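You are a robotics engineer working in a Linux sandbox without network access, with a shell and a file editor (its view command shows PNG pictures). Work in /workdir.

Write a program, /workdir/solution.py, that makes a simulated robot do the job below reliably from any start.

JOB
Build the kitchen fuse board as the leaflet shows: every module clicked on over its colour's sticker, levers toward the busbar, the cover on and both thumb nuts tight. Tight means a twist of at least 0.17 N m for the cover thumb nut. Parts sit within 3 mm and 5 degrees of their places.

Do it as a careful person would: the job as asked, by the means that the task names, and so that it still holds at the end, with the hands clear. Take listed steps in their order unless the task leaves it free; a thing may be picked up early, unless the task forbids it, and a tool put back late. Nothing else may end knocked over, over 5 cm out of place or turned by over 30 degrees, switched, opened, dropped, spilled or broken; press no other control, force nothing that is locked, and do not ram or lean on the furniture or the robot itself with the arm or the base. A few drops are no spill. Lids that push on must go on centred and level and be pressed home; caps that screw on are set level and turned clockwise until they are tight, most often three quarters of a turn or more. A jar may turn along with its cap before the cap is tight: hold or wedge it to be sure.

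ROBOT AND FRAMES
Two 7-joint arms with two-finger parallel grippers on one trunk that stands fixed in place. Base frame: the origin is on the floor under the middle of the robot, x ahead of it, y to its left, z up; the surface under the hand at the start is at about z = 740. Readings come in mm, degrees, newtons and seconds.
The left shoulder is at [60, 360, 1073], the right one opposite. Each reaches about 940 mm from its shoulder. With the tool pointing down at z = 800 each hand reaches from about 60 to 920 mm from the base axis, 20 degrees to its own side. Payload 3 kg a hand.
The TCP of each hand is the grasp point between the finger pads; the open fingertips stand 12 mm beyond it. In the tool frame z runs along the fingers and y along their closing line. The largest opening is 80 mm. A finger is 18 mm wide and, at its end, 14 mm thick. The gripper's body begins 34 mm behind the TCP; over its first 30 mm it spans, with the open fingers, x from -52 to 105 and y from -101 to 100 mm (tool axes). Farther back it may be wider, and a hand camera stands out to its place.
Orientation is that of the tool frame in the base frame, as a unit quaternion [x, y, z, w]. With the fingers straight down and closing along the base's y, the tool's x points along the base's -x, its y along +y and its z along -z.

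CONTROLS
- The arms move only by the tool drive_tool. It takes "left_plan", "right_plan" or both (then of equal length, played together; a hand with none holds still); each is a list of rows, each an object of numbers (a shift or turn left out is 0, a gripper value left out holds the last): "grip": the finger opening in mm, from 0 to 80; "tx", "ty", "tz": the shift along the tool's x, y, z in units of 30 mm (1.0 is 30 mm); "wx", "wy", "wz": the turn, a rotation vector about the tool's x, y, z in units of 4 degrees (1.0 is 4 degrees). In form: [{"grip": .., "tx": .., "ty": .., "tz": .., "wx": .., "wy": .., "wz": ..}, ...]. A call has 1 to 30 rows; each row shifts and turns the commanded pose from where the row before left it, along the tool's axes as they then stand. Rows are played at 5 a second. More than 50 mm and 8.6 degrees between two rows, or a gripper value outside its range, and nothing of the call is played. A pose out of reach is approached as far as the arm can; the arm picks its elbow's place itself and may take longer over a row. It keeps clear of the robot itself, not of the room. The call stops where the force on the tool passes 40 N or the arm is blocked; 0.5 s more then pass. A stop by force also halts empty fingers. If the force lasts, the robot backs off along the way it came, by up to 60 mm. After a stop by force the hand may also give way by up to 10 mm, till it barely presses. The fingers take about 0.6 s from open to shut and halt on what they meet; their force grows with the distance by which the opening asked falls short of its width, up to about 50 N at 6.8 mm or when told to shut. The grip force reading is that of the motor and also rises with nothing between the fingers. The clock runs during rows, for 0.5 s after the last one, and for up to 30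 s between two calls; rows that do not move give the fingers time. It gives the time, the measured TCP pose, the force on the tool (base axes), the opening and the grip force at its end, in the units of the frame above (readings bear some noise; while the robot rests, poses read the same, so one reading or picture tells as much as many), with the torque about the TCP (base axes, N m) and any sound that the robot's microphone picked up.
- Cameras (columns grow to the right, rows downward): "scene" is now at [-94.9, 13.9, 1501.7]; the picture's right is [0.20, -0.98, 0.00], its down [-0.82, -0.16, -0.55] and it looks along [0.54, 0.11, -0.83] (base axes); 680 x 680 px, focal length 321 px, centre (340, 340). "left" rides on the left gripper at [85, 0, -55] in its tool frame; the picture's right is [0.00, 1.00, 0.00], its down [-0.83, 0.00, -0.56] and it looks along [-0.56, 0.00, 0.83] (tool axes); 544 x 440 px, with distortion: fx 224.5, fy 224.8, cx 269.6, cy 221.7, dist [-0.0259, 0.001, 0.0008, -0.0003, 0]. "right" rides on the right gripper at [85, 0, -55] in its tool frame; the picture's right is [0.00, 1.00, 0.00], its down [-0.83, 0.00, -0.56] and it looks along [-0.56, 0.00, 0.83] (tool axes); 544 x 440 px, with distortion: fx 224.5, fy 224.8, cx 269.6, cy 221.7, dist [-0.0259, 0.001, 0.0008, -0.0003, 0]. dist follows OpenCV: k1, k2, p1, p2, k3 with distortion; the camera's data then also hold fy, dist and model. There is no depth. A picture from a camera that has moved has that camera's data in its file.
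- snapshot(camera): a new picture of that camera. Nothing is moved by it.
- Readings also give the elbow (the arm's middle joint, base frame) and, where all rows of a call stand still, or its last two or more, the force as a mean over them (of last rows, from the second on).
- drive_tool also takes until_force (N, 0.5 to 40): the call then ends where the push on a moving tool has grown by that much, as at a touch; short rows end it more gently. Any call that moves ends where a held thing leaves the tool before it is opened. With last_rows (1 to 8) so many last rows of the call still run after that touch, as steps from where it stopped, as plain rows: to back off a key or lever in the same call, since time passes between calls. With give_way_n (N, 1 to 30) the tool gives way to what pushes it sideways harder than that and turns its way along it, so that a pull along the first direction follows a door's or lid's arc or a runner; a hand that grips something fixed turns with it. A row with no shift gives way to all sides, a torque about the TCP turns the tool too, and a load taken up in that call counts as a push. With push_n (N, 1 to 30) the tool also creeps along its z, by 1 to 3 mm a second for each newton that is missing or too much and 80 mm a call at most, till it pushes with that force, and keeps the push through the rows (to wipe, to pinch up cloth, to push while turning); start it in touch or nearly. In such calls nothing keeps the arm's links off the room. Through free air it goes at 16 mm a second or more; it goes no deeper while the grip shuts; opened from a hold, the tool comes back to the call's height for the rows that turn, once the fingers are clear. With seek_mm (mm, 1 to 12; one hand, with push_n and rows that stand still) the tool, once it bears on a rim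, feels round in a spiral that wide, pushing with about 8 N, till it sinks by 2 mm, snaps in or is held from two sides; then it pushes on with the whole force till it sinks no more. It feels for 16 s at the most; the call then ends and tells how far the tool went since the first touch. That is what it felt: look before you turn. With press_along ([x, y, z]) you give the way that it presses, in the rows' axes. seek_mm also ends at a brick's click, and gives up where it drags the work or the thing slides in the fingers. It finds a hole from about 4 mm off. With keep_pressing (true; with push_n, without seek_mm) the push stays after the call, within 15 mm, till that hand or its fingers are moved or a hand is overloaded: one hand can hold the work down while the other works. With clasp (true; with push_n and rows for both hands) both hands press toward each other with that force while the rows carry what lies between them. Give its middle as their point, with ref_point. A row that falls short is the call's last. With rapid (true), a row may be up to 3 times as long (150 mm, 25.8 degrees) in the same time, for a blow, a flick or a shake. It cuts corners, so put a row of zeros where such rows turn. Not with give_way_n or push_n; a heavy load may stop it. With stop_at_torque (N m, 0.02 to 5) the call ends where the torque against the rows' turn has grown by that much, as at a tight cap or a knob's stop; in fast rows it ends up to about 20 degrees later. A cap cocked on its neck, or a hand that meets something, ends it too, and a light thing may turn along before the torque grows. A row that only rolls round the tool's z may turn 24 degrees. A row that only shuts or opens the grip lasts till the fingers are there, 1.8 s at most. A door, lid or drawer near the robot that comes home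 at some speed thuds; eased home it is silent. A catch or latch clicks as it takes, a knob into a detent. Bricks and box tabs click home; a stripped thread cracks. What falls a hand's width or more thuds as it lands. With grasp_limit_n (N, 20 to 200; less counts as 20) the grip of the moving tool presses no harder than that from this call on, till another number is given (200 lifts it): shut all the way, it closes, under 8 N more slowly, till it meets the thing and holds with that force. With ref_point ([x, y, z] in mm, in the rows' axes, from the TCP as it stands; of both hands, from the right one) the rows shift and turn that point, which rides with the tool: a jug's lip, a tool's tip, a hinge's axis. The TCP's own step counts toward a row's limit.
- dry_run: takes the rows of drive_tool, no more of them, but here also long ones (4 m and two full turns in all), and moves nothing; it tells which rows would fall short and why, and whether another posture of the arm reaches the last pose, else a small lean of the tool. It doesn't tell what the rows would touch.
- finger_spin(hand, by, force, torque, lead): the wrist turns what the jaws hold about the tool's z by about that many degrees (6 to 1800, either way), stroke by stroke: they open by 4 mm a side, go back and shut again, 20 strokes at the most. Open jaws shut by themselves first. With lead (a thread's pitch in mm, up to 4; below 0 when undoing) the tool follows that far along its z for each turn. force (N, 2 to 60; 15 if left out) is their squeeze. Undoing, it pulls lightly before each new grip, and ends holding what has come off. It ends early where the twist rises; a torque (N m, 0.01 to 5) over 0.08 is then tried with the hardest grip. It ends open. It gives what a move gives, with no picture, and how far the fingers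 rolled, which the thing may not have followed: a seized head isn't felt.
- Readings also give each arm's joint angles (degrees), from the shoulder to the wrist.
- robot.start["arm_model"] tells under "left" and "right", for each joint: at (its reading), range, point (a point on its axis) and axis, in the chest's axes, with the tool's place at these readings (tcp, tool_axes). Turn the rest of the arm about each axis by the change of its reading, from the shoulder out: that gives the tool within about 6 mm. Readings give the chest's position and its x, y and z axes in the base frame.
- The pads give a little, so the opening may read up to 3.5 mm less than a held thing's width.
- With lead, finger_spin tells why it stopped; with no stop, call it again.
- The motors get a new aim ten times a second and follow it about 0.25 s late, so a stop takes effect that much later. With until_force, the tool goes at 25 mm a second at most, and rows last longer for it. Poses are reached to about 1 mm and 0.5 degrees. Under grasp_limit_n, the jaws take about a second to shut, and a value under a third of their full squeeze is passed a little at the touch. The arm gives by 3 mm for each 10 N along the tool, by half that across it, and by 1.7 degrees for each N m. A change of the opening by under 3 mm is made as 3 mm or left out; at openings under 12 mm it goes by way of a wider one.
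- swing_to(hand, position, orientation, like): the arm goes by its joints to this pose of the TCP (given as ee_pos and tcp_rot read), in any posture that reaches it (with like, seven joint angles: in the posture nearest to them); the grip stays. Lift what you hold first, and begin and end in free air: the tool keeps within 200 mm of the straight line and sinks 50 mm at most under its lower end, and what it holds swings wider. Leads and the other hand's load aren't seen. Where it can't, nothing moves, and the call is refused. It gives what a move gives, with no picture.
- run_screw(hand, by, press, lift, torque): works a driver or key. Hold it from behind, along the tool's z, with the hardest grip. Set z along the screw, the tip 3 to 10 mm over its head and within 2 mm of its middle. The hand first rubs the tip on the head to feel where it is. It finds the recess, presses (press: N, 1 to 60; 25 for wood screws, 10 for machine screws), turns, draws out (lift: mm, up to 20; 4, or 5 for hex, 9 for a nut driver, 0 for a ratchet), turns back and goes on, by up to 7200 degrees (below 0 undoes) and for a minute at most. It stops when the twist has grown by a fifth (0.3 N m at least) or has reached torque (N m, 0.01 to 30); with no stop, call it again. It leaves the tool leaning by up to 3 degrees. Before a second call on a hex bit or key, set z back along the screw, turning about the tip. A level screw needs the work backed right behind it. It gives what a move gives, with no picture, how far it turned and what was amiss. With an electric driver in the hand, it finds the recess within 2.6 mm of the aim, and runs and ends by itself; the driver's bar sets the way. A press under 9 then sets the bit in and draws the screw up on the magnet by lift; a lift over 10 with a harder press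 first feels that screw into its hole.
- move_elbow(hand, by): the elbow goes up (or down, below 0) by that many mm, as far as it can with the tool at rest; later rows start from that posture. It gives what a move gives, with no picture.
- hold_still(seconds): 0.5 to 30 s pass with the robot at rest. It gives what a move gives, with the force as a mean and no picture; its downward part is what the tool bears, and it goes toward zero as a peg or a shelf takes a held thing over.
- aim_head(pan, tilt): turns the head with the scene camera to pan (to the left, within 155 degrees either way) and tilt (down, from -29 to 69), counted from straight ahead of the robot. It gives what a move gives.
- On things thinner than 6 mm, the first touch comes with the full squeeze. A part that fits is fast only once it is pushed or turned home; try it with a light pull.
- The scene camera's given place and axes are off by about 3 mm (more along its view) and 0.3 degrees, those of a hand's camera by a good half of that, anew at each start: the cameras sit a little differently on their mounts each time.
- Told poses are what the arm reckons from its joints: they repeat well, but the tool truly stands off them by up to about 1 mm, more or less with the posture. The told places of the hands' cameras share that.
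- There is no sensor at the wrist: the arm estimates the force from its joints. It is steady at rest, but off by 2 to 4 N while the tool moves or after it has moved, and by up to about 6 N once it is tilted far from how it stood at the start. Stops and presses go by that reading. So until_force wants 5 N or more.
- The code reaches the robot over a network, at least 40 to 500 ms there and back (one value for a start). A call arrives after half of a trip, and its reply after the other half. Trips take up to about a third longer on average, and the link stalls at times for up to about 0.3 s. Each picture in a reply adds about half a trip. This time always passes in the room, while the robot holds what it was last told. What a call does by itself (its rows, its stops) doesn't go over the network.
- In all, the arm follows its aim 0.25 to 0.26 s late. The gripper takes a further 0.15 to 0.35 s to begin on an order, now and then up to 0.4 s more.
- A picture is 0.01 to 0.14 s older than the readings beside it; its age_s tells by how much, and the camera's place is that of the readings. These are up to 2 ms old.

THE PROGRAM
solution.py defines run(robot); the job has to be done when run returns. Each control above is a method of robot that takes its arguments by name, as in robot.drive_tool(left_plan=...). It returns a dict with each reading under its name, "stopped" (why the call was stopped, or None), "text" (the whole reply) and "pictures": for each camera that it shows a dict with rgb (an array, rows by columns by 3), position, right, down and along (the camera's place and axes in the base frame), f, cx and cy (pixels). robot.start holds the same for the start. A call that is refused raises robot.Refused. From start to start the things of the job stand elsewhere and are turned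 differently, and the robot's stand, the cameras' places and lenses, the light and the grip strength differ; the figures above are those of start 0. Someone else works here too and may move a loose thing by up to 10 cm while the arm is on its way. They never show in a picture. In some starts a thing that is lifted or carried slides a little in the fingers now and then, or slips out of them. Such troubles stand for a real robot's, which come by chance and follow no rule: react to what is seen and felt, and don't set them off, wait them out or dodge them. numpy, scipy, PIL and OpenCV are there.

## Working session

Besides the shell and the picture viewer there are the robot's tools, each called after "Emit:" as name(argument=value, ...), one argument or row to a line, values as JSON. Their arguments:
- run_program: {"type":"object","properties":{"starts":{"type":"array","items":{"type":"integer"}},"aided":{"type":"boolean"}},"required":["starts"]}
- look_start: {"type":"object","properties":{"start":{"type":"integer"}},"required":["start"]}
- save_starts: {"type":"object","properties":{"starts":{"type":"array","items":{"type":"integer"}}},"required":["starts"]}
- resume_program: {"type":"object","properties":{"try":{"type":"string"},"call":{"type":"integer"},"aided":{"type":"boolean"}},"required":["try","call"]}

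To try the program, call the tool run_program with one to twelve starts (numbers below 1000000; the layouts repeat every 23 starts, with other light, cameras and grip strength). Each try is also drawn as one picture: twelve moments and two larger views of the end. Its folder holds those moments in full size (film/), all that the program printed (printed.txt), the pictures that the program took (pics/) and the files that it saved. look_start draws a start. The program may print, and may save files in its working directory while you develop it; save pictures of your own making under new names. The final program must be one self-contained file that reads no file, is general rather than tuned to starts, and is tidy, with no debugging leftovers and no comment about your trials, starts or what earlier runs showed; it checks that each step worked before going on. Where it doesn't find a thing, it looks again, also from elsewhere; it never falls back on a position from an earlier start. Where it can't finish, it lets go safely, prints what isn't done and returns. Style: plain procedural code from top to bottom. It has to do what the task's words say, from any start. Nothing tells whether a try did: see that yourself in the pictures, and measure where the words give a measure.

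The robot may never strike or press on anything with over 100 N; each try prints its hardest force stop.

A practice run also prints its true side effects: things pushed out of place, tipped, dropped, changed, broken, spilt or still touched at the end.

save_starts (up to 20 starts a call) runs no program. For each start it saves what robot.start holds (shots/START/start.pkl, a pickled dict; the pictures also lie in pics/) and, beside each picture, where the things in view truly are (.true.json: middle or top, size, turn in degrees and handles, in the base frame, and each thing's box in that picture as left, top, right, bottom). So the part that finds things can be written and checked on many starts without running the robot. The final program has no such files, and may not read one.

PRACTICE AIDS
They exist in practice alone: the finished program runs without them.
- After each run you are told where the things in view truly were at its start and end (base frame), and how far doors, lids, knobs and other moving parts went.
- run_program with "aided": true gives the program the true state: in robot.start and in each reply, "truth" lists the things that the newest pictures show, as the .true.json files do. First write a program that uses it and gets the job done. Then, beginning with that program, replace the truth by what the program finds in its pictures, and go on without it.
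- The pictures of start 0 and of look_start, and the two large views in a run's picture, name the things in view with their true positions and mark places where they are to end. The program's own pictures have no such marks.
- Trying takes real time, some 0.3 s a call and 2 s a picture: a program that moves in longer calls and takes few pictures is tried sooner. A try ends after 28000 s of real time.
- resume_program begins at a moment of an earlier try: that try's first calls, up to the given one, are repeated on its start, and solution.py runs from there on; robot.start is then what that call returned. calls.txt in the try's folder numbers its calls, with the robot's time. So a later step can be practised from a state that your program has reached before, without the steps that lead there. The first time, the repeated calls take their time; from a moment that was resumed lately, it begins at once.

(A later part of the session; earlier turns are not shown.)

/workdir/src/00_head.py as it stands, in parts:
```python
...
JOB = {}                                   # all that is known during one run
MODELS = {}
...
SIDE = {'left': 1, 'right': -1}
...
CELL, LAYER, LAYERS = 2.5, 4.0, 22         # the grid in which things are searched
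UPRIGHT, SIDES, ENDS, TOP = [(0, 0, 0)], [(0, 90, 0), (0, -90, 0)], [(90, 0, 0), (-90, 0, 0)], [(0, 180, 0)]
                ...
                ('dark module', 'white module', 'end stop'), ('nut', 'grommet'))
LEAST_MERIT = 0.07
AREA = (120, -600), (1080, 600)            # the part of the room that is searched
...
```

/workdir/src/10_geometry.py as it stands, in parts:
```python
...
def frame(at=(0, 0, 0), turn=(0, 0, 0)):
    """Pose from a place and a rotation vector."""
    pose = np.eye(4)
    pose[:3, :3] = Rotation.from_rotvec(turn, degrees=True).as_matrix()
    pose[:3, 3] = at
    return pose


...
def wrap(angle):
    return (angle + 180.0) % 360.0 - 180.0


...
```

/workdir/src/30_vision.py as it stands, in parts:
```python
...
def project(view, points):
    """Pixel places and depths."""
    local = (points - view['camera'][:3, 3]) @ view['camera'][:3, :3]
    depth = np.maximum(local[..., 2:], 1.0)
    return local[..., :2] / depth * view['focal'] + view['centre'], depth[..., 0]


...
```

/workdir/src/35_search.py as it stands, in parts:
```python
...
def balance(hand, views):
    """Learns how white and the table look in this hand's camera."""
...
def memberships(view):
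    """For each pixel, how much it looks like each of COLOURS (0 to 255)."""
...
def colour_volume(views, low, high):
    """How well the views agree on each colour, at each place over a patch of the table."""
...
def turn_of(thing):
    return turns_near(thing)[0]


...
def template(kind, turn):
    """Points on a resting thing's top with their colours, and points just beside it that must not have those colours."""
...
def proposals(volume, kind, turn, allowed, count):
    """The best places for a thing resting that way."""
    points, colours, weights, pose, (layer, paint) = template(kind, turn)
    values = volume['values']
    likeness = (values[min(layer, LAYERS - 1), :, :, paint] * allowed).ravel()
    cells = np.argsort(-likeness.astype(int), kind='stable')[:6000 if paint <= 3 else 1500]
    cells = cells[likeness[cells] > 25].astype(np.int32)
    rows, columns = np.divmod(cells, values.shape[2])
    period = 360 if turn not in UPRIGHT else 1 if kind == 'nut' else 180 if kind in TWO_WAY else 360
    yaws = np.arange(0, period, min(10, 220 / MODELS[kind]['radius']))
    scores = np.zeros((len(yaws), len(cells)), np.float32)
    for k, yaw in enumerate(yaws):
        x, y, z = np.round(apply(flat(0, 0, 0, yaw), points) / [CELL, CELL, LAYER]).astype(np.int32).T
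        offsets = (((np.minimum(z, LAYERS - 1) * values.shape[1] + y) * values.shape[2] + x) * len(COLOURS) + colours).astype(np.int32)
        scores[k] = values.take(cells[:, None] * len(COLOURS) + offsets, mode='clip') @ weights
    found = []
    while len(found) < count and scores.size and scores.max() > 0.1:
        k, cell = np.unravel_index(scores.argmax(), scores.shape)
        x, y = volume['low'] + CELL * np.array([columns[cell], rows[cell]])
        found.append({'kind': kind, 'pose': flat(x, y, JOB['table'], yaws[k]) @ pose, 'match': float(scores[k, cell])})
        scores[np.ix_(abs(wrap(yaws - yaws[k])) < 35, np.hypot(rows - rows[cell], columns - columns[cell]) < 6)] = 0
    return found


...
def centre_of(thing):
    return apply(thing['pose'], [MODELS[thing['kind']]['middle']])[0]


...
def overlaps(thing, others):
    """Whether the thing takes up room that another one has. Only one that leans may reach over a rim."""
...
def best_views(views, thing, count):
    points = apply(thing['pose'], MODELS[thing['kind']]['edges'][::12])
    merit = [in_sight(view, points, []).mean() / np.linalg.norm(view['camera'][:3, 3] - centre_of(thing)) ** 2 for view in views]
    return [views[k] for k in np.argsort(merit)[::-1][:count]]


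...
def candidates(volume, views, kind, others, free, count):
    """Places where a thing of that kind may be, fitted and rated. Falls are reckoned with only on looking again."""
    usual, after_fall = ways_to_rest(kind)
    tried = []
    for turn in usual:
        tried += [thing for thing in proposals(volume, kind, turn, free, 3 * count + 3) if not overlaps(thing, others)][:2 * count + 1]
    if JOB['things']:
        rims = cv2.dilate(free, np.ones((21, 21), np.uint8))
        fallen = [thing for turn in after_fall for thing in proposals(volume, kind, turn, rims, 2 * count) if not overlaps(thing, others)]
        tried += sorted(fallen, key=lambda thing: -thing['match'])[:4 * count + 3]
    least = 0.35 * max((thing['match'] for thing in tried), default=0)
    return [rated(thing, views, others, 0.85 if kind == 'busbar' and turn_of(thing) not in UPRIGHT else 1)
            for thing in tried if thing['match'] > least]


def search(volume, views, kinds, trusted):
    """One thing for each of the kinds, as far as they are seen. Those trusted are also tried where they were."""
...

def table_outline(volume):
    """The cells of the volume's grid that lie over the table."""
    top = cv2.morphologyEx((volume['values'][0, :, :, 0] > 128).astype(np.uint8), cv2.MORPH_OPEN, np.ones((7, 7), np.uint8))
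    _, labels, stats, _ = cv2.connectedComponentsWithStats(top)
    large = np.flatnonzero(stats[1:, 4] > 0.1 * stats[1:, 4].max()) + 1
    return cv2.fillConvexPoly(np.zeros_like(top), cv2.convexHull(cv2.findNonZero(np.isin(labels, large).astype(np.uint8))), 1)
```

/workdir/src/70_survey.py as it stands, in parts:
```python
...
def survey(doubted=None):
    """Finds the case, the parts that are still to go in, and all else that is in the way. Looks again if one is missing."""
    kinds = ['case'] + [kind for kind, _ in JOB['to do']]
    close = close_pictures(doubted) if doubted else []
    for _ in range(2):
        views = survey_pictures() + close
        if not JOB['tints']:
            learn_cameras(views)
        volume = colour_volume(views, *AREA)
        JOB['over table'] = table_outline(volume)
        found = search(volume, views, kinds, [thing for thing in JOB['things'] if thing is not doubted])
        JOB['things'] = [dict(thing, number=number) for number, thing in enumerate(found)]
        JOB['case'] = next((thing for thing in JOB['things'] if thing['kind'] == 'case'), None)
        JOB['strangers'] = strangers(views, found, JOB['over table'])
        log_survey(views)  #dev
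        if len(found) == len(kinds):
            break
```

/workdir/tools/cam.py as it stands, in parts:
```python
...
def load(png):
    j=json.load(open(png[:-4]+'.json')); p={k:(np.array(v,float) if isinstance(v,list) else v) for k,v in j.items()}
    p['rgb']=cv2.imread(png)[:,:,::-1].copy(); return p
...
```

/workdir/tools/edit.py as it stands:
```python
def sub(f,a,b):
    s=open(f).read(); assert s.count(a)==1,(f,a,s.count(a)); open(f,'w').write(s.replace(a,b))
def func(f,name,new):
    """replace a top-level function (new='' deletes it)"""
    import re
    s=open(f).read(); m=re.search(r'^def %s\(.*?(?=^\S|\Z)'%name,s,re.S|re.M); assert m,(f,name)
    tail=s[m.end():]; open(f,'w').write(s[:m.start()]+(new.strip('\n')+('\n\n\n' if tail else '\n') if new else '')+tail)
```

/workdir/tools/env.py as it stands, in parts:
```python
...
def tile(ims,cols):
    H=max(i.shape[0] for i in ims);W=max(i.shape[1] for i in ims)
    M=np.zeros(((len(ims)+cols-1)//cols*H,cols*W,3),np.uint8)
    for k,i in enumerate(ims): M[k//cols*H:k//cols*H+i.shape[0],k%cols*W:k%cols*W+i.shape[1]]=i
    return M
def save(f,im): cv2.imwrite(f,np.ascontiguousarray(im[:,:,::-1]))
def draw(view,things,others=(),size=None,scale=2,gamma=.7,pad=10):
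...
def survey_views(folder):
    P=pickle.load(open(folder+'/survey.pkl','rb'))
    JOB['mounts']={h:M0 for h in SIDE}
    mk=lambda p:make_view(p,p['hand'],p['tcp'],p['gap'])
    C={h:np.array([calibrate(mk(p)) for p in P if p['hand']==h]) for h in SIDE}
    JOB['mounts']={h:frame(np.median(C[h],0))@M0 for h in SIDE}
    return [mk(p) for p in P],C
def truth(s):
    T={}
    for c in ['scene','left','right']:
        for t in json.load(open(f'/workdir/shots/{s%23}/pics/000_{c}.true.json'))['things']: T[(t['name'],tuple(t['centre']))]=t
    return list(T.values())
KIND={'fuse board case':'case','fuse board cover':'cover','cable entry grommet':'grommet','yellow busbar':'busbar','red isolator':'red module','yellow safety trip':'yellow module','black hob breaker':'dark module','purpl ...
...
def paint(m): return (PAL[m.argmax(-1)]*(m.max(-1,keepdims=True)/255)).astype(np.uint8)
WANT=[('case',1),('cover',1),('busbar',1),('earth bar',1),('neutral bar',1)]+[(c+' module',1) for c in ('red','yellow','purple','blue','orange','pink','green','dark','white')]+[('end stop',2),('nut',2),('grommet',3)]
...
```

```bash
cd /workdir && export OMP_NUM_THREADS=1; cat > /tmp/t2.py <<'E'
exec(open('/workdir/tools/env.py').read())
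ims=[]
for s,kind in ((41,'yellow module'),(43,'grommet')):
    V,C=survey_views('runs/017_start%d'%s)
    for h in SIDE: balance(h,V)
    vol=colour_volume(V,*AREA); JOB['debug']=[]; JOB['over table']=table_outline(vol); JOB['things']=[]
    found=search(vol,V,[k for k,n in WANT for _ in range(n)],[])
    T=[t for t in truth(s) if KIND.get(t['name'])==kind]; print([(t['centre'],t['tilt']) for t in T])
    for u in JOB['debug']:
        if u['kind']==kind: print('  ',centre_of(u).round(),turn_of(u),'m %.2f c %.2f s %.2f merit %.2f'%(u['match'],u['colour'],u['sharpness'],u['merit']))
    t=max(T,key=lambda t:min(np.linalg.norm(centre_of(u)[:2]-t['centre'][:2]) for u in found if u['kind']==kind))
    th={'kind':kind,'pose':frame(np.array(t['centre'])-MODELS[kind]['middle'])}
    c=((np.array(t['centre'][:2])-AREA[0])/CELL).astype(int); print('over table',JOB['over table'][c[1],c[0]])
    for v in best_views(V,th,3):
        uv=project(v,np.array([t['centre']]))[0][0].astype(int); sl=np.s_[max(0,uv[1]-50):uv[1]+50,max(0,uv[0]-50):uv[0]+50]
        ims+=[cv2.resize(x,None,fx=2,fy=2,interpolation=0) for x in (v['image'][sl],paint(memberships(v)[sl]))]
save('view/f.png',tile(ims,6))
E
python /tmp/t2.py
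```

```text
[([241.0, -186.0, 758.0], 90)]
   [ 967. -452.  777.] (0, 0, 0) m 0.32 c 0.12 s 0.04 merit 0.00
   [ 941. -444.  777.] (0, 0, 0) m 0.31 c 0.11 s 0.03 merit 0.00
   [ 905. -462.  777.] (0, 0, 0) m 0.31 c 0.22 s 0.06 merit 0.01
   [ 748. -311.  757.] (0, 90, 0) m 0.40 c 0.75 s 0.18 merit 0.08
   [324.  82. 758.] (0, 90, 0) m 0.37 c 0.15 s 0.08 merit 0.01
   [ 904. -481.  758.] (0, 90, 0) m 0.37 c 0.34 s 0.06 merit 0.01
   [327.  93. 758.] (0, -90, 0) m 0.37 c 0.14 s 0.11 merit 0.01
   [ 909. -477.  758.] (0, -90, 0) m 0.37 c 0.31 s 0.05 merit 0.01
   [ 745. -296.  758.] (0, -90, 0) m 0.37 c 0.65 s 0.16 merit 0.06
over table 1
[([310.0, -39.0, 751.0], 0), ([382.0, -8.0, 751.0], 0), ([220.0, -84.0, 751.0], 0)]
   [382.  -9. 751.] (0, 0, 0) m 0.69 c 0.76 s 0.63 merit 0.40
   [311. -40. 751.] (0, 0, 0) m 0.66 c 0.75 s 0.60 merit 0.37
   [382.  -9. 751.] (0, 0, 0) m 0.63 c 0.73 s 0.38 merit 0.22
   [953.  40. 751.] (0, 0, 0) m 0.61 c 0.53 s 0.16 merit 0.07
   [312. -37. 751.] (0, 0, 0) m 0.60 c 0.68 s 0.35 merit 0.18
   [948.  27. 751.] (0, 0, 0) m 0.60 c 0.51 s 0.18 merit 0.07
   [311. -40. 751.] (0, 0, 0) m 0.59 c 0.70 s 0.29 merit 0.16
   [383.  -6. 746.] (0, 90, 0) m 0.69 c 0.64 s 0.35 merit 0.19
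   [312. -37. 746.] (0, 90, 0) m 0.69 c 0.63 s 0.30 merit 0.16
   [384.  -6. 746.] (0, 90, 0) m 0.69 c 0.66 s 0.36 merit 0.20
   [311. -40. 746.] (0, 90, 0) m 0.68 c 0.64 s 0.29 merit 0.16
   [311. -38. 746.] (0, 90, 0) m 0.67 c 0.65 s 0.32 merit 0.17
   [384.  -8. 746.] (0, 90, 0) m 0.67 c 0.65 s 0.26 merit 0.14
   [385.  -6. 746.] (0, 90, 0) m 0.66 c 0.63 s 0.36 merit 0.18
over table 1
```

View /workdir/view/f.png

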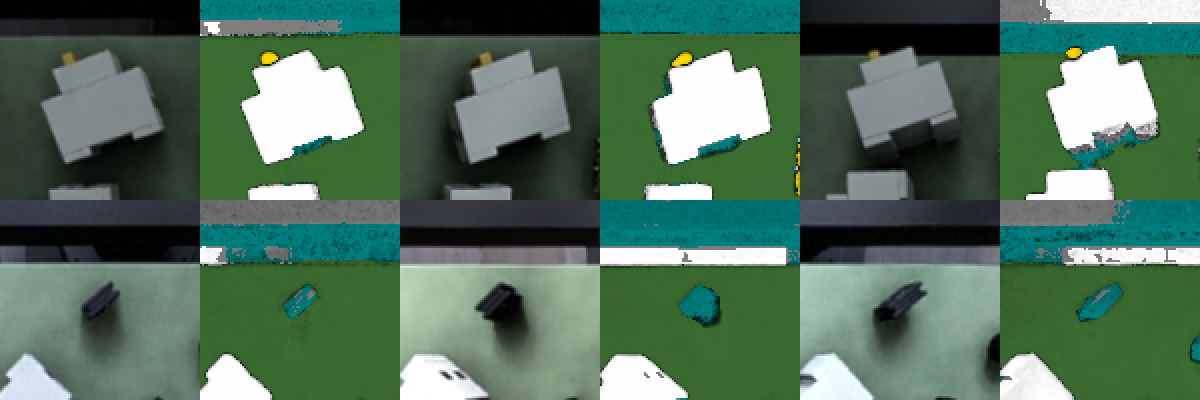

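```bash
cd /workdir && export OMP_NUM_THREADS=1; cat > /tmp/t3.py <<'E'
exec(open('/workdir/tools/env.py').read())
ims=[]
for s,kind,turn,at in ((41,'yellow module',(0,-90,0),(241,-186)),(43,'grommet',(0,0,0),(220,-84))):
    V,C=survey_views('runs/017_start%d'%s)
    for h in SIDE: balance(h,V)
    vol=colour_volume(V,*AREA); ot=table_outline(vol)
    big=cv2.morphologyEx((vol['values'][0, :, :, 0] < 50).astype(np.uint8), cv2.MORPH_OPEN, np.ones((50, 50), np.uint8))
    layer,pt=template(kind,turn)[4]; c=((np.array(at)-AREA[0])/CELL).astype(int)
    near=np.zeros_like(ot); near[c[1]-25:c[1]+25,max(0,c[0]-25):c[0]+25]=1
    L=vol['values'][layer,:,:,pt]; print('likeness',(L*near*ot).max(),'rank',((L*ot*(1-big))>(L*near*ot).max()).sum())
    for tn in SIDES+UPRIGHT: print(tn,[(centre_of(u).round()[:2].tolist(),round(u['match'],2)) for u in proposals(vol,kind,tn,near*ot,2)],[(centre_of(u).round()[:2].tolist(),round(u['match'],2)) for u in proposals(vol,kind,tn,near*ot*(1-big),1)])
    ims+=[paint(vol['values'][0]),paint(vol['values'][layer]),np.dstack([ot*255,big*255,L])]
save('view/f.png',tile([i[100:330,:200] for i in ims],3).repeat(2,0).repeat(2,1))
E
python /tmp/t3.py
```

```text
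likeness 0 rank 4765
(0, 90, 0) [] []
(0, -90, 0) [] []
(0, 0, 0) [([260.0, -142.0], 0.28), ([233.0, -166.0], 0.28)] [([260.0, -142.0], 0.28)]
likeness 209 rank 1843
(0, 90, 0) [([222.0, -87.0], 0.65), ([222.0, -84.0], 0.64)] [([222.0, -87.0], 0.65)]
(0, -90, 0) [([222.0, -87.0], 0.65), ([222.0, -84.0], 0.64)] [([222.0, -87.0], 0.65)]
(0, 0, 0) [([222.0, -84.0], 0.56), ([221.0, -81.0], 0.55)] [([222.0, -84.0], 0.56)]
```

View /workdir/view/f.png

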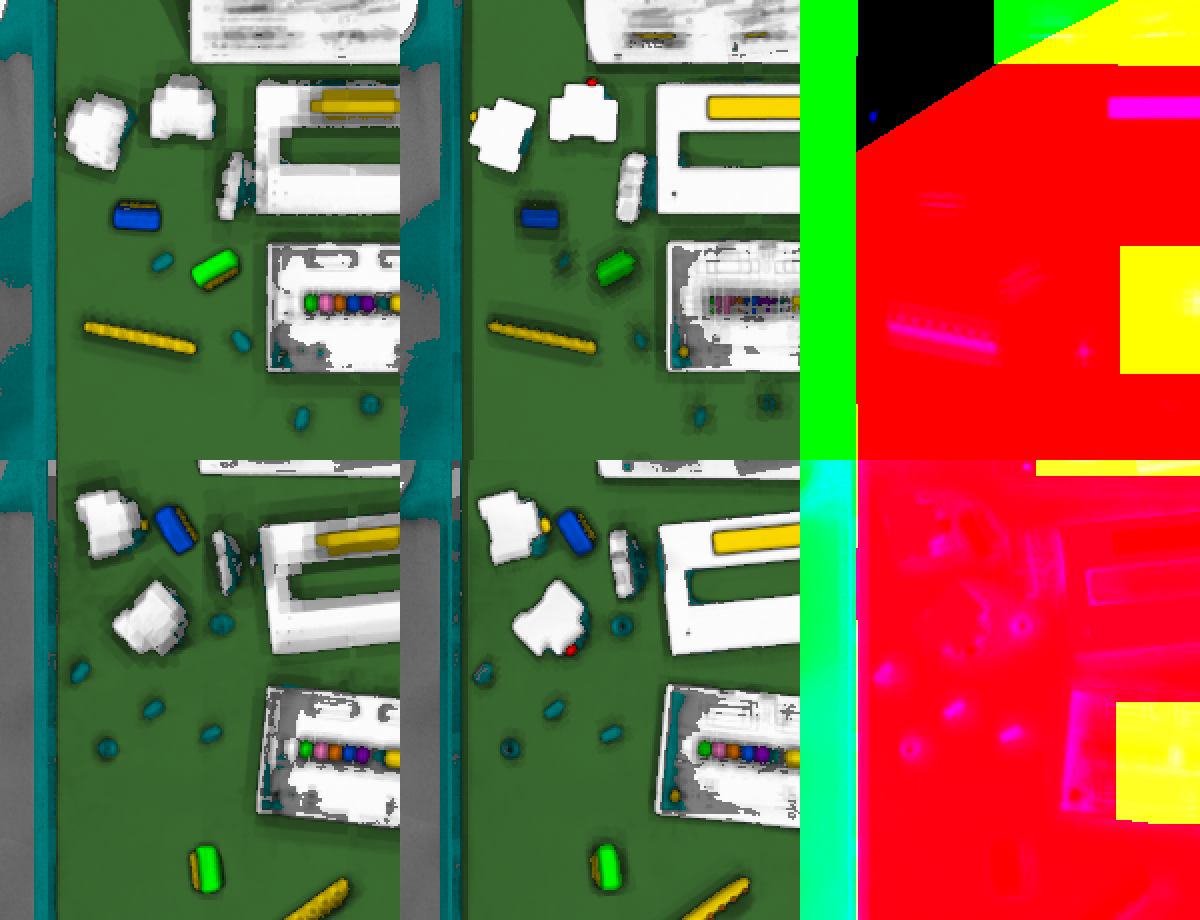

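```bash
cd /workdir && export OMP_NUM_THREADS=1; python - <<'E'
exec(open('tools/edit.py').read())
f='src/35_search.py'
func(f,'table_outline','''
def table_outline(volume):
    """The cells of the volume's grid that lie over the table."""
    top = cv2.morphologyEx((volume['values'][0, :, :, 0] > 128).astype(np.uint8), cv2.MORPH_OPEN, np.ones((7, 7), np.uint8))
    labels = cv2.connectedComponents(cv2.dilate(top, np.ones((21, 21), np.uint8)))[1] * top
    sizes = np.bincount(labels.ravel())[1:]
    large = np.isin(labels, np.flatnonzero(sizes > 0.1 * sizes.max()) + 1).astype(np.uint8)
    return cv2.fillConvexPoly(np.zeros_like(top), cv2.convexHull(cv2.findNonZero(large)), 1)
''')
sub(f,'''    found = []
    while len(found) < count and scores.size and scores.max() > 0.1:''','''    found, visits = [], np.zeros(len(cells))
    while len(found) < count and scores.size and scores.max() > 0.1:''')
sub(f,'''        scores[np.ix_(abs(wrap(yaws - yaws[k])) < 35, np.hypot(rows - rows[cell], columns - columns[cell]) < 6)] = 0
''','''        near = np.hypot(rows - rows[cell], columns - columns[cell]) < 6
        visits += near
        scores[np.ix_(abs(wrap(yaws - yaws[k])) < 35, near)] = 0
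        scores[:, visits >= (2 if kind == 'grommet' else 4)] = 0
''')
sub(f,"proposals(volume, kind, turn, free, 3 * count + 3) if not overlaps(thing, others)][:2 * count + 1]","proposals(volume, kind, turn, free, 5 * count + 1) if not overlaps(thing, others)][:4 * count - 1]")
sub('src/00_head.py',"LEAST_MERIT = 0.07","LEAST_MERIT, SURE_MERIT = 0.07, 0.11")
sub('src/70_survey.py',"        if len(found) == len(kinds):","        if sum(thing['merit'] > SURE_MERIT for thing in found) == len(kinds):")
E
(python tools/tsearch.py runs/017_start* runs/016_start* runs/010_start2* runs/010_start30 > /tmp/ts1.txt 2>&1 &) ; python tools/tsearch.py runs/014_* runs/010_start3[37] 2>&1 | cut -c1-150; sleep 15; cat /tmp/ts1.txt | cut -c1-150
```

```text
24 missing [] time 16.0 min merit 0.15
25     earth bar      [393. -33. 757.] m 0.34 c 0.44 s 0.42 merit 0.11 alt 0.28 n/a
25 missing [] time 15.7 min merit 0.11
26 missing [] time 16.2 min merit 0.21
27 missing [] time 15.7 min merit 0.19
28 missing [] time 15.6 min merit 0.18
29 missing [] time 15.3 min merit 0.15
31 missing [] time 15.5 min merit 0.17
32 missing [] time 16.1 min merit 0.20
34 missing [] time 17.5 min merit 0.18
35 missing [] time 17.5 min merit 0.16
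33 missing [] time 18.5 min merit 0.19
37 missing [] time 17.6 min merit 0.18
39 missing [] time 16.1 min merit 0.14
40 missing [] time 15.5 min merit 0.17
41 missing [] time 15.9 min merit 0.18
42 missing [] time 16.0 min merit 0.22
43 BAD grommet        [ 976. -214.  746.] m 0.60 c 0.81 s 0.31 merit 0.19 alt 1.01 err 628.3 yaw -145.5
43 missing [] time 16.2 min merit 0.18
44 missing [] time 15.8 min merit 0.15
45 missing [] time 15.8 min merit 0.15
59 missing [] time 16.1 min merit 0.17
36 missing [] time 16.7 min merit 0.18
38 BAD yellow module  [ 256. -162.  758.] m 0.72 c 0.86 s 0.47 merit 0.34 alt 0.38 err 3.1 lying
38 BAD red module     [ 349. -123.  777.] m 0.52 c 0.75 s 0.49 merit 0.27 alt 0.38 err 3.1 yaw 0.1
38     end stop       [765.  91. 759.] m 0.71 c 0.63 s 0.37 merit 0.20 alt 0.87 err 1.9 yaw 180.0
38 missing [] time 17.5 min merit 0.15
23 missing [] time 18.4 min merit 0.17
30 missing [] time 17.3 min merit 0.18
```

```bash
cd /workdir && export OMP_NUM_THREADS=1; cat > /tmp/t2.py <<'E'
exec(open('/workdir/tools/env.py').read())
ims=[]
for s,kind in ((43,'grommet'),):
    V,C=survey_views('runs/017_start%d'%s)
    for h in SIDE: balance(h,V)
    vol=colour_volume(V,*AREA); JOB['debug']=[]; JOB['over table']=table_outline(vol); JOB['things']=[]
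    found=search(vol,V,[k for k,n in WANT for _ in range(n)],[])
    D=sorted([u for u in JOB['debug'] if u['kind']==kind],key=lambda u:-u['merit'])
    for u in D[:16]: print('  ',centre_of(u).round(),turn_of(u),'m %.2f c %.2f s %.2f merit %.2f n %d'%(u['match'],u['colour'],u['sharpness'],u['merit'],u['samples']))
    for th in [u for u in D if centre_of(u)[0]>900][:1]+[u for u in D if centre_of(u)[0]<240][:1]:
      for v in best_views(V,th,5): ims.append(draw(v,[th],size=220,pad=22))
save('view/f.png',tile(ims,5))
E
python /tmp/t2.py; python - <<'E'
exec(open('/workdir/tools/env.py').read())
import collections
X=collections.defaultdict(list)
for f in glob.glob('view/scene*.pkl'):
    for t in pickle.load(open(f,'rb'))['things']: X[t['kind'] if 'module' not in t['kind'] else 'module'].append([*centre_of(t)[:2],t['merit'],t['sharpness']])
for k,v in X.items(): v=np.array(v); print(k,np.sort(v[:,0])[-3:].round(),v[:,0].min().round(),v[:,1].min().round(),v[:,1].max().round(),np.sort(v[:,2])[:4],np.sort(v[:,3])[:4])
E
```

```text
   [382.  -9. 751.] (0, 0, 0) m 0.69 c 0.76 s 0.63 merit 0.40 n 385
   [311. -40. 751.] (0, 0, 0) m 0.66 c 0.75 s 0.60 merit 0.37 n 379
   [382.  -9. 751.] (0, 0, 0) m 0.63 c 0.73 s 0.38 merit 0.22 n 430
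   [384.  -6. 746.] (0, 90, 0) m 0.69 c 0.66 s 0.36 merit 0.20 n 436
   [ 976. -214.  746.] (0, 90, 0) m 0.60 c 0.81 s 0.31 merit 0.19 n 410
   [383.  -6. 746.] (0, 90, 0) m 0.69 c 0.64 s 0.35 merit 0.19 n 381
   [312. -37. 751.] (0, 0, 0) m 0.60 c 0.68 s 0.35 merit 0.18 n 374
   [ 975. -215.  746.] (0, 90, 0) m 0.60 c 0.81 s 0.29 merit 0.18 n 418
   [224. -84. 746.] (0, 90, 0) m 0.65 c 0.65 s 0.31 merit 0.16 n 460
   [312. -37. 746.] (0, 90, 0) m 0.69 c 0.63 s 0.30 merit 0.16 n 415
   [311. -40. 746.] (0, 90, 0) m 0.68 c 0.64 s 0.29 merit 0.16 n 438
   [224. -83. 746.] (0, 90, 0) m 0.64 c 0.61 s 0.30 merit 0.15 n 419
   [257.  10. 746.] (0, 90, 0) m 0.63 c 0.54 s 0.32 merit 0.14 n 461
   [ 401. -145.  746.] (0, 90, 0) m 0.59 c 0.66 s 0.25 merit 0.13 n 445
   [ 970. -216.  752.] (0, 0, 0) m 0.57 c 0.77 s 0.21 merit 0.12 n 387
   [256.  12. 745.] (0, 90, 0) m 0.62 c 0.54 s 0.24 merit 0.10 n 438
cover [582. 584. 636.] 555.0 -263.0 -58.0 [0.4  0.4  0.41 0.42] [0.48 0.5  0.51 0.52]
case [584. 592. 620.] 518.0 -77.0 160.0 [0.24 0.25 0.28 0.31] [0.4  0.42 0.46 0.47]
module [905. 906. 911.] 237.0 -356.0 373.0 [0.17 0.2  0.21 0.22] [0.35 0.41 0.41 0.42]
busbar [497. 564. 589.] 226.0 -278.0 256.0 [0.15 0.19 0.19 0.2 ] [0.37 0.44 0.45 0.5 ]
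earth bar [464. 470. 597.] 257.0 -256.0 316.0 [0.11 0.18 0.21 0.22] [0.4  0.4  0.41 0.41]
neutral bar [448. 555. 567.] 235.0 -285.0 219.0 [0.17 0.17 0.18 0.18] [0.45 0.46 0.46 0.47]
end stop [907. 908. 909.] 726.0 -113.0 292.0 [0.15 0.2  0.2  0.21] [0.33 0.35 0.35 0.36]
grommet [683. 684. 976.] 231.0 -327.0 337.0 [0.19 0.26 0.27 0.28] [0.31 0.39 0.42 0.44]
nut [582. 622. 624.] 237.0 -353.0 299.0 [0.14 0.15 0.15 0.15] [0.42 0.46 0.46 0.46]
```

View /workdir/view/f.png

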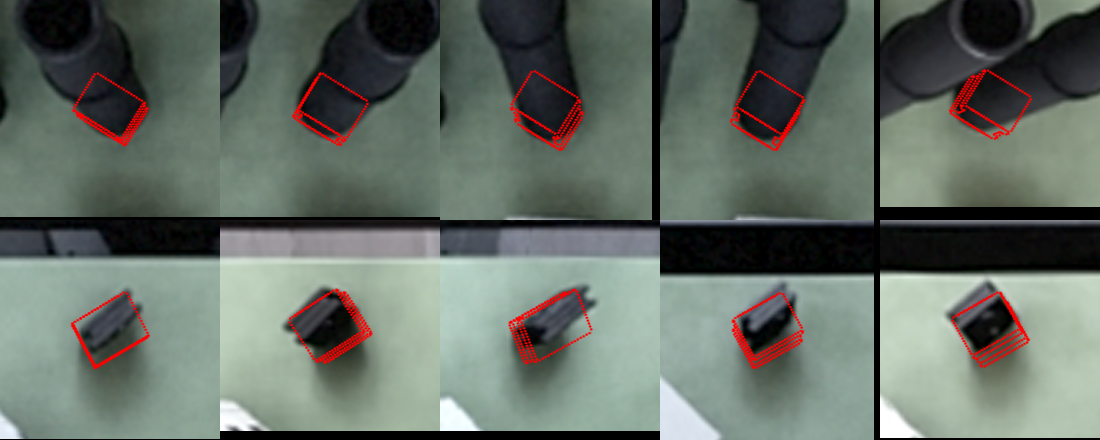

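```bash
cd /workdir; ls; wc -l src/*; cat build.sh; cat src/00_head.py src/10_geometry.py src/20_models.py
```

```text
__pycache__
build.sh
exp
pics
runs
shots
solution.py
src
src_bak1
start0
tools
view
   66 src/00_head.py
   39 src/10_geometry.py
  173 src/20_models.py
  163 src/30_vision.py
  302 src/35_search.py
  192 src/40_arm.py
  122 src/50_obstacles.py
  268 src/60_plan.py
  136 src/70_survey.py
  104 src/80_handle.py
  216 src/85_insert.py
   62 src/90_run.py
 1843 total
#!/bin/bash
# ./build.sh [exp files]   dev build;  RES=runs/x/stateNNNN.pkl ./build.sh ... embeds a state;  ./build.sh final
cd /workdir
if [ "$1" = final ]; then cat src/*.py | python tools/strip.py > solution.py
else cat src/*.py exp/dev.py > solution.py; for f in "$@"; do cat exp/$f.py >> solution.py; done
  if [ -n "$RES" ]; then python -c "import base64,zlib;print('RESUME =',base64.b64encode(zlib.compress(open('$RES','rb').read())))" >> solution.py; fi
fi
python -m py_compile solution.py; python -m pyflakes solution.py 2>/dev/null
"""Builds the kitchen fuse board in the leaflet's order."""
import re
from functools import lru_cache

import cv2
import numpy as np
from scipy.spatial.transform import Rotation

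JOB = {}                                   # all that is known during one run
MODELS = {}
GRASPS = {}
SIDE = {'left': 1, 'right': -1}
SHOULDER = (60.0, 360.0, 1073.0)
STRETCH = 712                              # the farthest that a wrist gets from its shoulder
EASY_LOW = np.array([-150, -90, -150, 30, -150, -25, -209.0])
EASY_HIGH = np.array([150, 95, 150, 168, 150, 170, 119.0])
CAMERA_AT, CAMERA_LEAN = (85.2, 0.0, -55.4), -34.2
COLOURS = ('table', 'white', 'grey', 'dark', 'red', 'yellow', 'orange', 'pink', 'purple', 'blue', 'green')

# Places in the case: x along the rail from the red end, y from the busbar toward the notches.
RAIL = (('red', -81, 2), ('yellow', -45, 2), ('dark', -18, 1), ('purple', 0, 1), ('blue', 18, 1), ('orange', 36, 1),
        ('pink', 54, 1), ('green', 72, 1), ('white', 90, 1))
SOCKETS = {'earth bar': (-45.0, 57.8), 'neutral bar': (45.0, 57.8)}
BUSBAR = (10.0, -53.0)
GROMMET = 22.8                             # its height
STUDS = ((-104.0, 56.0), (104.0, -56.0))

BODY_ROW = 380                             # below this row of its picture the hand hides the view
FINGER_EDGES = (((9.05, 1.5, 9.53), (9.05, 13.2, 9.53)), ((9.05, 9.15, 8), (9.05, 9.15, -4.1)),
                ((9.05, 14.21, 8), (9.05, 14.21, -4.1)), ((7.5, 8.02, -5.63), (-5, 8.02, -5.63)),
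                ((-8.07, 1.5, -5.63), (-8.07, 6.1, -5.63)), ((9.05, 3, -5.63), (9.05, 8.1, -5.63)),
                ((9.05, 17.02, -8), (10, 24, -20)))

# Log colour ratios (red over green, blue over green) of the paints, against white.
HUES = {'red': (1.1, -0.05), 'yellow': (0.22, -1.1), 'orange': (0.7, -0.55), 'pink': (0.62, 0.3), 'purple': (0.55, 1.0),
        'blue': (-0.5, 0.8), 'green': (-0.8, -0.62)}
WARMTH = (0.72, -0.69)                     # the way in which sunlight shifts them
CELL, LAYER, LAYERS = 2.5, 4.0, 22         # the grid in which things are searched
UPRIGHT, SIDES, ENDS, TOP = [(0, 0, 0)], [(0, 90, 0), (0, -90, 0)], [(90, 0, 0), (-90, 0, 0)], [(0, 180, 0)]
LEANS = (0.2, 0.37, 0.53, 0.68, 0.84)      # how far over a thing may have fallen before a neighbour caught it
TWO_WAY = ('grommet', 'end stop', 'white module', 'earth bar', 'neutral bar')   # the same when turned end for end
SEARCH_ORDER = (('case', 'cover'),
                ('busbar', 'earth bar', 'neutral bar', *(colour + ' module' for colour in HUES)),
                ('dark module', 'white module', 'end stop'), ('nut', 'grommet'))
LEAST_MERIT, SURE_MERIT = 0.07, 0.11
AREA = (120, -600), (1080, 600)            # the part of the room that is searched
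FARTHEST = 990                             # no hand gets at a thing that is farther ahead
TALLEST = 300                              # nothing on the table is taken to be higher
LEAFLET_SLOPE = 1.8                        # the leaflet leans back, which the views from above cannot tell
MARGINS = (12, 7, 4, 2.5, 1.5, 0.6)        # the steps in which clearance is measured
UPRIGHT_PITCHES = (0, 7, -7, 15, -15, 27, -27, 37, -37, 48, -45, 58)
LYING_PITCHES = (0, 8, -8, 16, -16, 25, -25, -30, -35, 38, 50, 55)
LET_GO = {'grommet': 8, 'cover': 19}       # how far above its seat the fingers may have to leave a thing
RELEASE = 4                                # by how much they open there

# Where the left hand stands for each survey picture (x, y, yaw, pitch); the right hand stands 400 mm to its right.
SURVEY = ((330, 300, 0, 20), (330, 100, 0, 20), (500, 100, 0, 34), (500, 300, 0, 34), (620, 300, 180, 34), (620, 100, 180, 34),
          (800, 100, 180, 34), (800, 300, 180, 34))
SURVEY_HEIGHT = 1050
PARK = (380, 460, 1330)
# How far above its seat a thing begins to enter it.
ENTRY = {'grommet': 23, 'busbar': 11, 'earth bar': 8, 'neutral bar': 8, 'cover': 20, 'nut': 14}
HOVER = 85                                 # from this height over its seat a thing is lined up
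GAP = 1.2                                  # by so much more it keeps off its neighbour on the rail until it snaps on
PRESS = 45                                 # N
TIGHT = 0.17                               # N m

# ---------------------------------------------------------------- poses (4 x 4, mm and degrees)

def frame(at=(0, 0, 0), turn=(0, 0, 0)):
    """Pose from a place and a rotation vector."""
    pose = np.eye(4)
    pose[:3, :3] = Rotation.from_rotvec(turn, degrees=True).as_matrix()
    pose[:3, 3] = at
    return pose


def flat(x, y, z, yaw=0.0):
    return frame((x, y, z), (0, 0, yaw))


def raised(pose, dz):
    return frame((0, 0, dz)) @ pose


def apply(pose, points):
    return np.asarray(points, float) @ np.swapaxes(pose[..., :3, :3], -1, -2) + pose[..., None, :3, 3]


def rotation_vector(pose):
    return Rotation.from_matrix(pose[..., :3, :3]).as_rotvec(degrees=True)


def wrap(angle):
    return (angle + 180.0) % 360.0 - 180.0


def hand_pose(at, yaw, pitch=0.0):
    """Tool pointing down, closing line level. A positive pitch lifts the camera's side."""
    return flat(*at, yaw) @ frame(turn=(0, 180 + pitch, 0))


def yaw_pitch(tool):
    yaw = np.degrees(np.arctan2(-tool[..., 0, 1], tool[..., 1, 1]))
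    return yaw, np.degrees(np.arctan2(tool[..., 2, 0], -tool[..., 2, 2]))

# ---------------------------------------------------------------- what the things look like
# Each thing is a set of coloured blocks in its own frame: z up from its foot, as it stands in the board.

def block(x, y, z, colour='white'):
    """A span is (from, to), or a half width about zero."""
    spans = [sorted(span) if isinstance(span, tuple) else (-span, span) for span in (x, y, z)]
    return np.array(spans, float).T, COLOURS.index(colour)


def about(middle, half):
    return middle - half, middle + half


def case_blocks():
    blocks = [block(125, 80, (0, 3)), block(125, (-80, -77), (0, 30)), block(125, (77, 80), (0, 10)),
              block(112.3, 17.5, (3, 11.3), 'grey')]
    blocks += [block(about(x, 1.5), 80, (0, 30)) for x in (-123.5, 123.5)]
    blocks += [block(span, (77, 80), (0, 30)) for span in ((-125, -64), (-40, -12), (12, 40), (64, 125))]
    blocks += [block(about(x, units * 9 - 1.5), (-4.9, 17.35), (11, 11.6), colour) for colour, x, units in RAIL]
    blocks += [block(about(x, 6.9), (-13.4, -8.45), (11, 11.6), 'dark') for x in range(-100, 101, 25)]
    for side in (1, -1):
        for x, y in SOCKETS.values():
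            blocks += [block(about(x, 27.4), about(y + side * 8.7, 1), (3, 9.4), 'dark'),
                       block(about(x + side * 29, 1.3), about(y, 7.6), (3, 9.4), 'dark')]
        blocks += [block(about(BUSBAR[0] + side * 50, 5.7), about(BUSBAR[1] + y, 1), (3, 14), 'dark') for y in (-5.25, 5.25)]
        blocks.append(block(about(BUSBAR[0] + side * 72, 1.25), about(BUSBAR[1], 4.7), (3, 11.9), 'dark'))
    for x, y in STUDS:
        blocks += [block(about(x, 4.5), about(y, 4.5), (3, 55), 'yellow'), block(about(x, 2.7), about(y, 2.7), (55, 72), 'grey')]
    return blocks


def module_blocks(colour, units):
    half = units * 9 - 0.5
    blocks = [block(half, 40, (6, 48)), block(half, (18, 40), (0, 6)), block(half, (-40, -18), (0, 6)),
              block(half, 22.5, (48, 66))]
    if colour != 'white':
        blocks += [block(half - 2, (-12.8, -5), (66, 73.7), colour), block(half - 0.6, (15.1, 21.2), (66, 66.3), colour),
                   block(half - 1.6, (-5, 2.8), (66, 66.3), 'dark')]
    return blocks


def bar_blocks(colour):
    return [block(6.9, 27, (0, 22), colour), block(4, 24, (22, 31), 'yellow'),
            *(block(2, about(y, 2), (31, 32.8), 'grey') for y in range(-20, 21, 8))]


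def kind_blocks():
    kinds = {colour + ' module': module_blocks(colour, units) for colour, _, units in RAIL}
    kinds['case'] = case_blocks()
    kinds['cover'] = [block(125, (23, 80), (0, 28)), block(125, (-80, -23), (0, 28)), block((99.6, 125), 23, (0, 28)),
                      block((-125, -99.6), 23, (0, 28)), block(62, (38, 66), (28, 28.3), 'yellow')]
    kinds['grommet'] = [block(5.8, 11.5, (3, GROMMET), 'dark'), *(block(about(x, 1.8), 14.7, (0, GROMMET), 'dark') for x in (4, -4))]
    kinds['busbar'] = [block(69.9, 3.65, (0, 27), 'yellow')]
    kinds['busbar'] += [block(about(x, 2.4), (3.65, 12.25), (22.8, 24), 'orange') for x in range(-64, 63, 18)]
    kinds['earth bar'], kinds['neutral bar'] = bar_blocks('green'), bar_blocks('blue')
    kinds['end stop'] = [block(4.5, 24, (6, 38), 'grey')] + [block(4.5, span, (0, 6), 'grey') for span in ((18, 24), (-24, -18))]
    kinds['nut'] = [block(x, y, (0, 16), 'dark') for x, y in ((11, 4.6), (8.4, 8.4), (4.6, 11))]
    kinds['nut'] += [block(x, y, (16, 16.3), 'yellow') for x, y in ((3, (2.8, 4.6)), (3, (-4.6, -2.8)), ((2.8, 4.6), 3), ((-4.6, -2.8), 3))]
    return kinds


def holder(points, boxes):
    """For each point the last box that holds it, or -1."""
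    inside = ((points[:, None] > boxes[:, 0]) & (points[:, None] < boxes[:, 1])).all(2)
    return np.where(inside.any(1), len(boxes) - 1 - inside[:, ::-1].argmax(1), -1)


def spread(low, high, spacing):
    count = max(1, int(round((high - low) / spacing)))
    return low + (np.arange(count) + 0.5) / count * (high - low)


def edge_samples(boxes, colours, spacing):
    """Points on the edges that show, and the edges' directions."""
    points, axes = [], []
    for box in boxes:
        for axis in np.flatnonzero(box[1] - box[0] > 1.9):
            spans = [spread(box[0, k] + 0.5, box[1, k] - 0.5, spacing) if k == axis else box[:, k] for k in range(3)]
            points.append(np.stack(np.meshgrid(*spans), -1).reshape(-1, 3))
            axes += [axis] * len(points[-1])
    points, axes, unit = np.concatenate(points), np.array(axes), np.eye(3)
    around = np.stack([holder(points + 0.1 * (a * unit[axes - 1] + b * unit[axes - 2]), boxes)
                       for a in (1, -1) for b in (1, -1)], 1)
    shows = (around >= 0).sum(1) % 2 == 1
    shows |= (around < 0).any(1) & (np.diff(np.sort(np.append(colours, -1)[around], 1)) > 0).all(1, where=[False, True, True])
    return points[shows], unit[axes[shows]]


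def face_samples(boxes, colours, spacing):
    """Points on the outer faces, with their normals and colours."""
    points, normals, paints = [], [], []
    for box, colour in zip(boxes, colours):
        for axis in range(3):
            for end in (0, 1):
                spans = [box[end:end + 1, k] if k == axis else spread(box[0, k], box[1, k], spacing) for k in range(3)]
                grid = np.stack(np.meshgrid(*spans), -1).reshape(-1, 3)
                normal = np.eye(3)[axis] * (2 * end - 1)
                grid = grid[holder(grid + 0.1 * normal, boxes) < 0]
                if np.delete(box[1] - box[0], axis).min() > 1:
                    points += list(grid)
                    normals += [normal] * len(grid)
                    paints += [colour] * len(grid)
    return np.array(points), np.array(normals), np.array(paints)


def rings_of(kind):
    """The round edges of a thing, all level: x, y, z and radius."""
    if kind.endswith('module') and kind != 'white module':
        return [(x, y, 48.1, 4) for x in ((-9, 9) if kind in ('red module', 'yellow module') else (0,)) for y in (-31, 31)]
    return {'cover': [(x, y, 28.1, 3.5) for x, y in STUDS],
            'nut': [(0, 0, 16, 12), (0, 0, 0, 12), (0, 0, 16.3, 4.8), (0, 0, 16.3, 2.7)]}.get(kind, [])


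def ring_samples(x, y, z, radius):
    turn = np.linspace(0, 2 * np.pi, int(3 * radius) + 6, endpoint=False)
    return np.c_[x + radius * np.cos(turn), y + radius * np.sin(turn), z + 0 * turn], np.c_[-np.sin(turn), np.cos(turn), 0 * turn]


def build_model(kind, blocks):
    boxes, colours = np.array([box for box, _ in blocks]), np.array([colour for _, colour in blocks])
    size = np.ptp(boxes.reshape(-1, 3), axis=0).max()
    spacing = 5.0 if size > 200 else 3.0 if size > 60 else 2.0
    straight = [] if kind == 'nut' else [edge_samples(boxes, colours, 0.8 * spacing)]
    edges, directions = (np.concatenate(part) for part in zip(*straight, *(ring_samples(*ring) for ring in rings_of(kind))))
    faces, normals, paints = face_samples(boxes, colours, spacing)
    MODELS[kind] = {'boxes': boxes, 'colours': colours, 'edges': edges, 'directions': directions, 'faces': faces, 'normals': normals,
                    'paints': paints, 'middle': (edges.min(0) + edges.max(0)) / 2, 'radius': np.linalg.norm(np.ptp(edges, axis=0)) / 2}


def add_to_case(kind, seat):
    """From now on the thing counts as a part of the case."""
    case, part = MODELS['case'], MODELS[kind]
    build_model('case', [*zip(case['boxes'], case['colours']), *zip(np.sort(apply(seat, part['boxes']), 1), part['colours'])])


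@lru_cache(maxsize=200)
def finger_boxes(gap):
    steps = ((9.1, 14.3, (-6, 12)), (9.3, 18, (-10, -6)), (9.6, 21, (-15, -10)), (10, 24, (-20, -15)), (10.3, 25.5, (-25, -20)),
             (10.5, 26.5, (-36, -25)))
    return np.array([block(half, (side * gap / 2, side * (gap / 2 + thick)), z)[0] for side in (1, -1) for half, thick, z in steps])


@lru_cache
def body_boxes():
    """The gripper's body, its camera and the wrist in the tool frame."""
    spans = ((19, 102, (-46, -34)), ((-52, 33), 102, (-75, -45)), (33, 102, (-100, -75)), ((72, 96), 17, (-84, -50)),
             ((30, 115), 17, (-92, -66)), (48, 48, (-150, -100)))
    return np.array([block(*span)[0] for span in spans])


def passage(points, directions, boxes):
    """Where the rays from the points enter and leave each box, in multiples of their length."""
    directions = np.where(abs(directions) < 1e-6, 1e-6, directions).astype(np.float32)
    enter, leave = np.float32(0), np.float32(np.inf)
    for k in range(3):
        low, high = ((boxes[:, end, k] - points[:, k, None]).astype(np.float32) / directions[..., k, None] for end in (0, 1))
        enter, leave = np.maximum(enter, np.minimum(low, high)), np.minimum(leave, np.maximum(low, high))
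    return enter, leave


def crosses(points, directions, boxes, reach=1.0):
    """Whether the rays from the points meet any of the boxes within reach times their length."""
    enter, leave = passage(points, directions, boxes)
    return (enter < np.minimum(leave, reach)).any(1)


def grown(boxes, margin):
    return boxes + np.array([-margin, margin])[:, None]


def corners(boxes):
    return boxes[..., np.arange(8)[:, None] >> [0, 1, 2] & 1, [0, 1, 2]].reshape(-1, 3)
```

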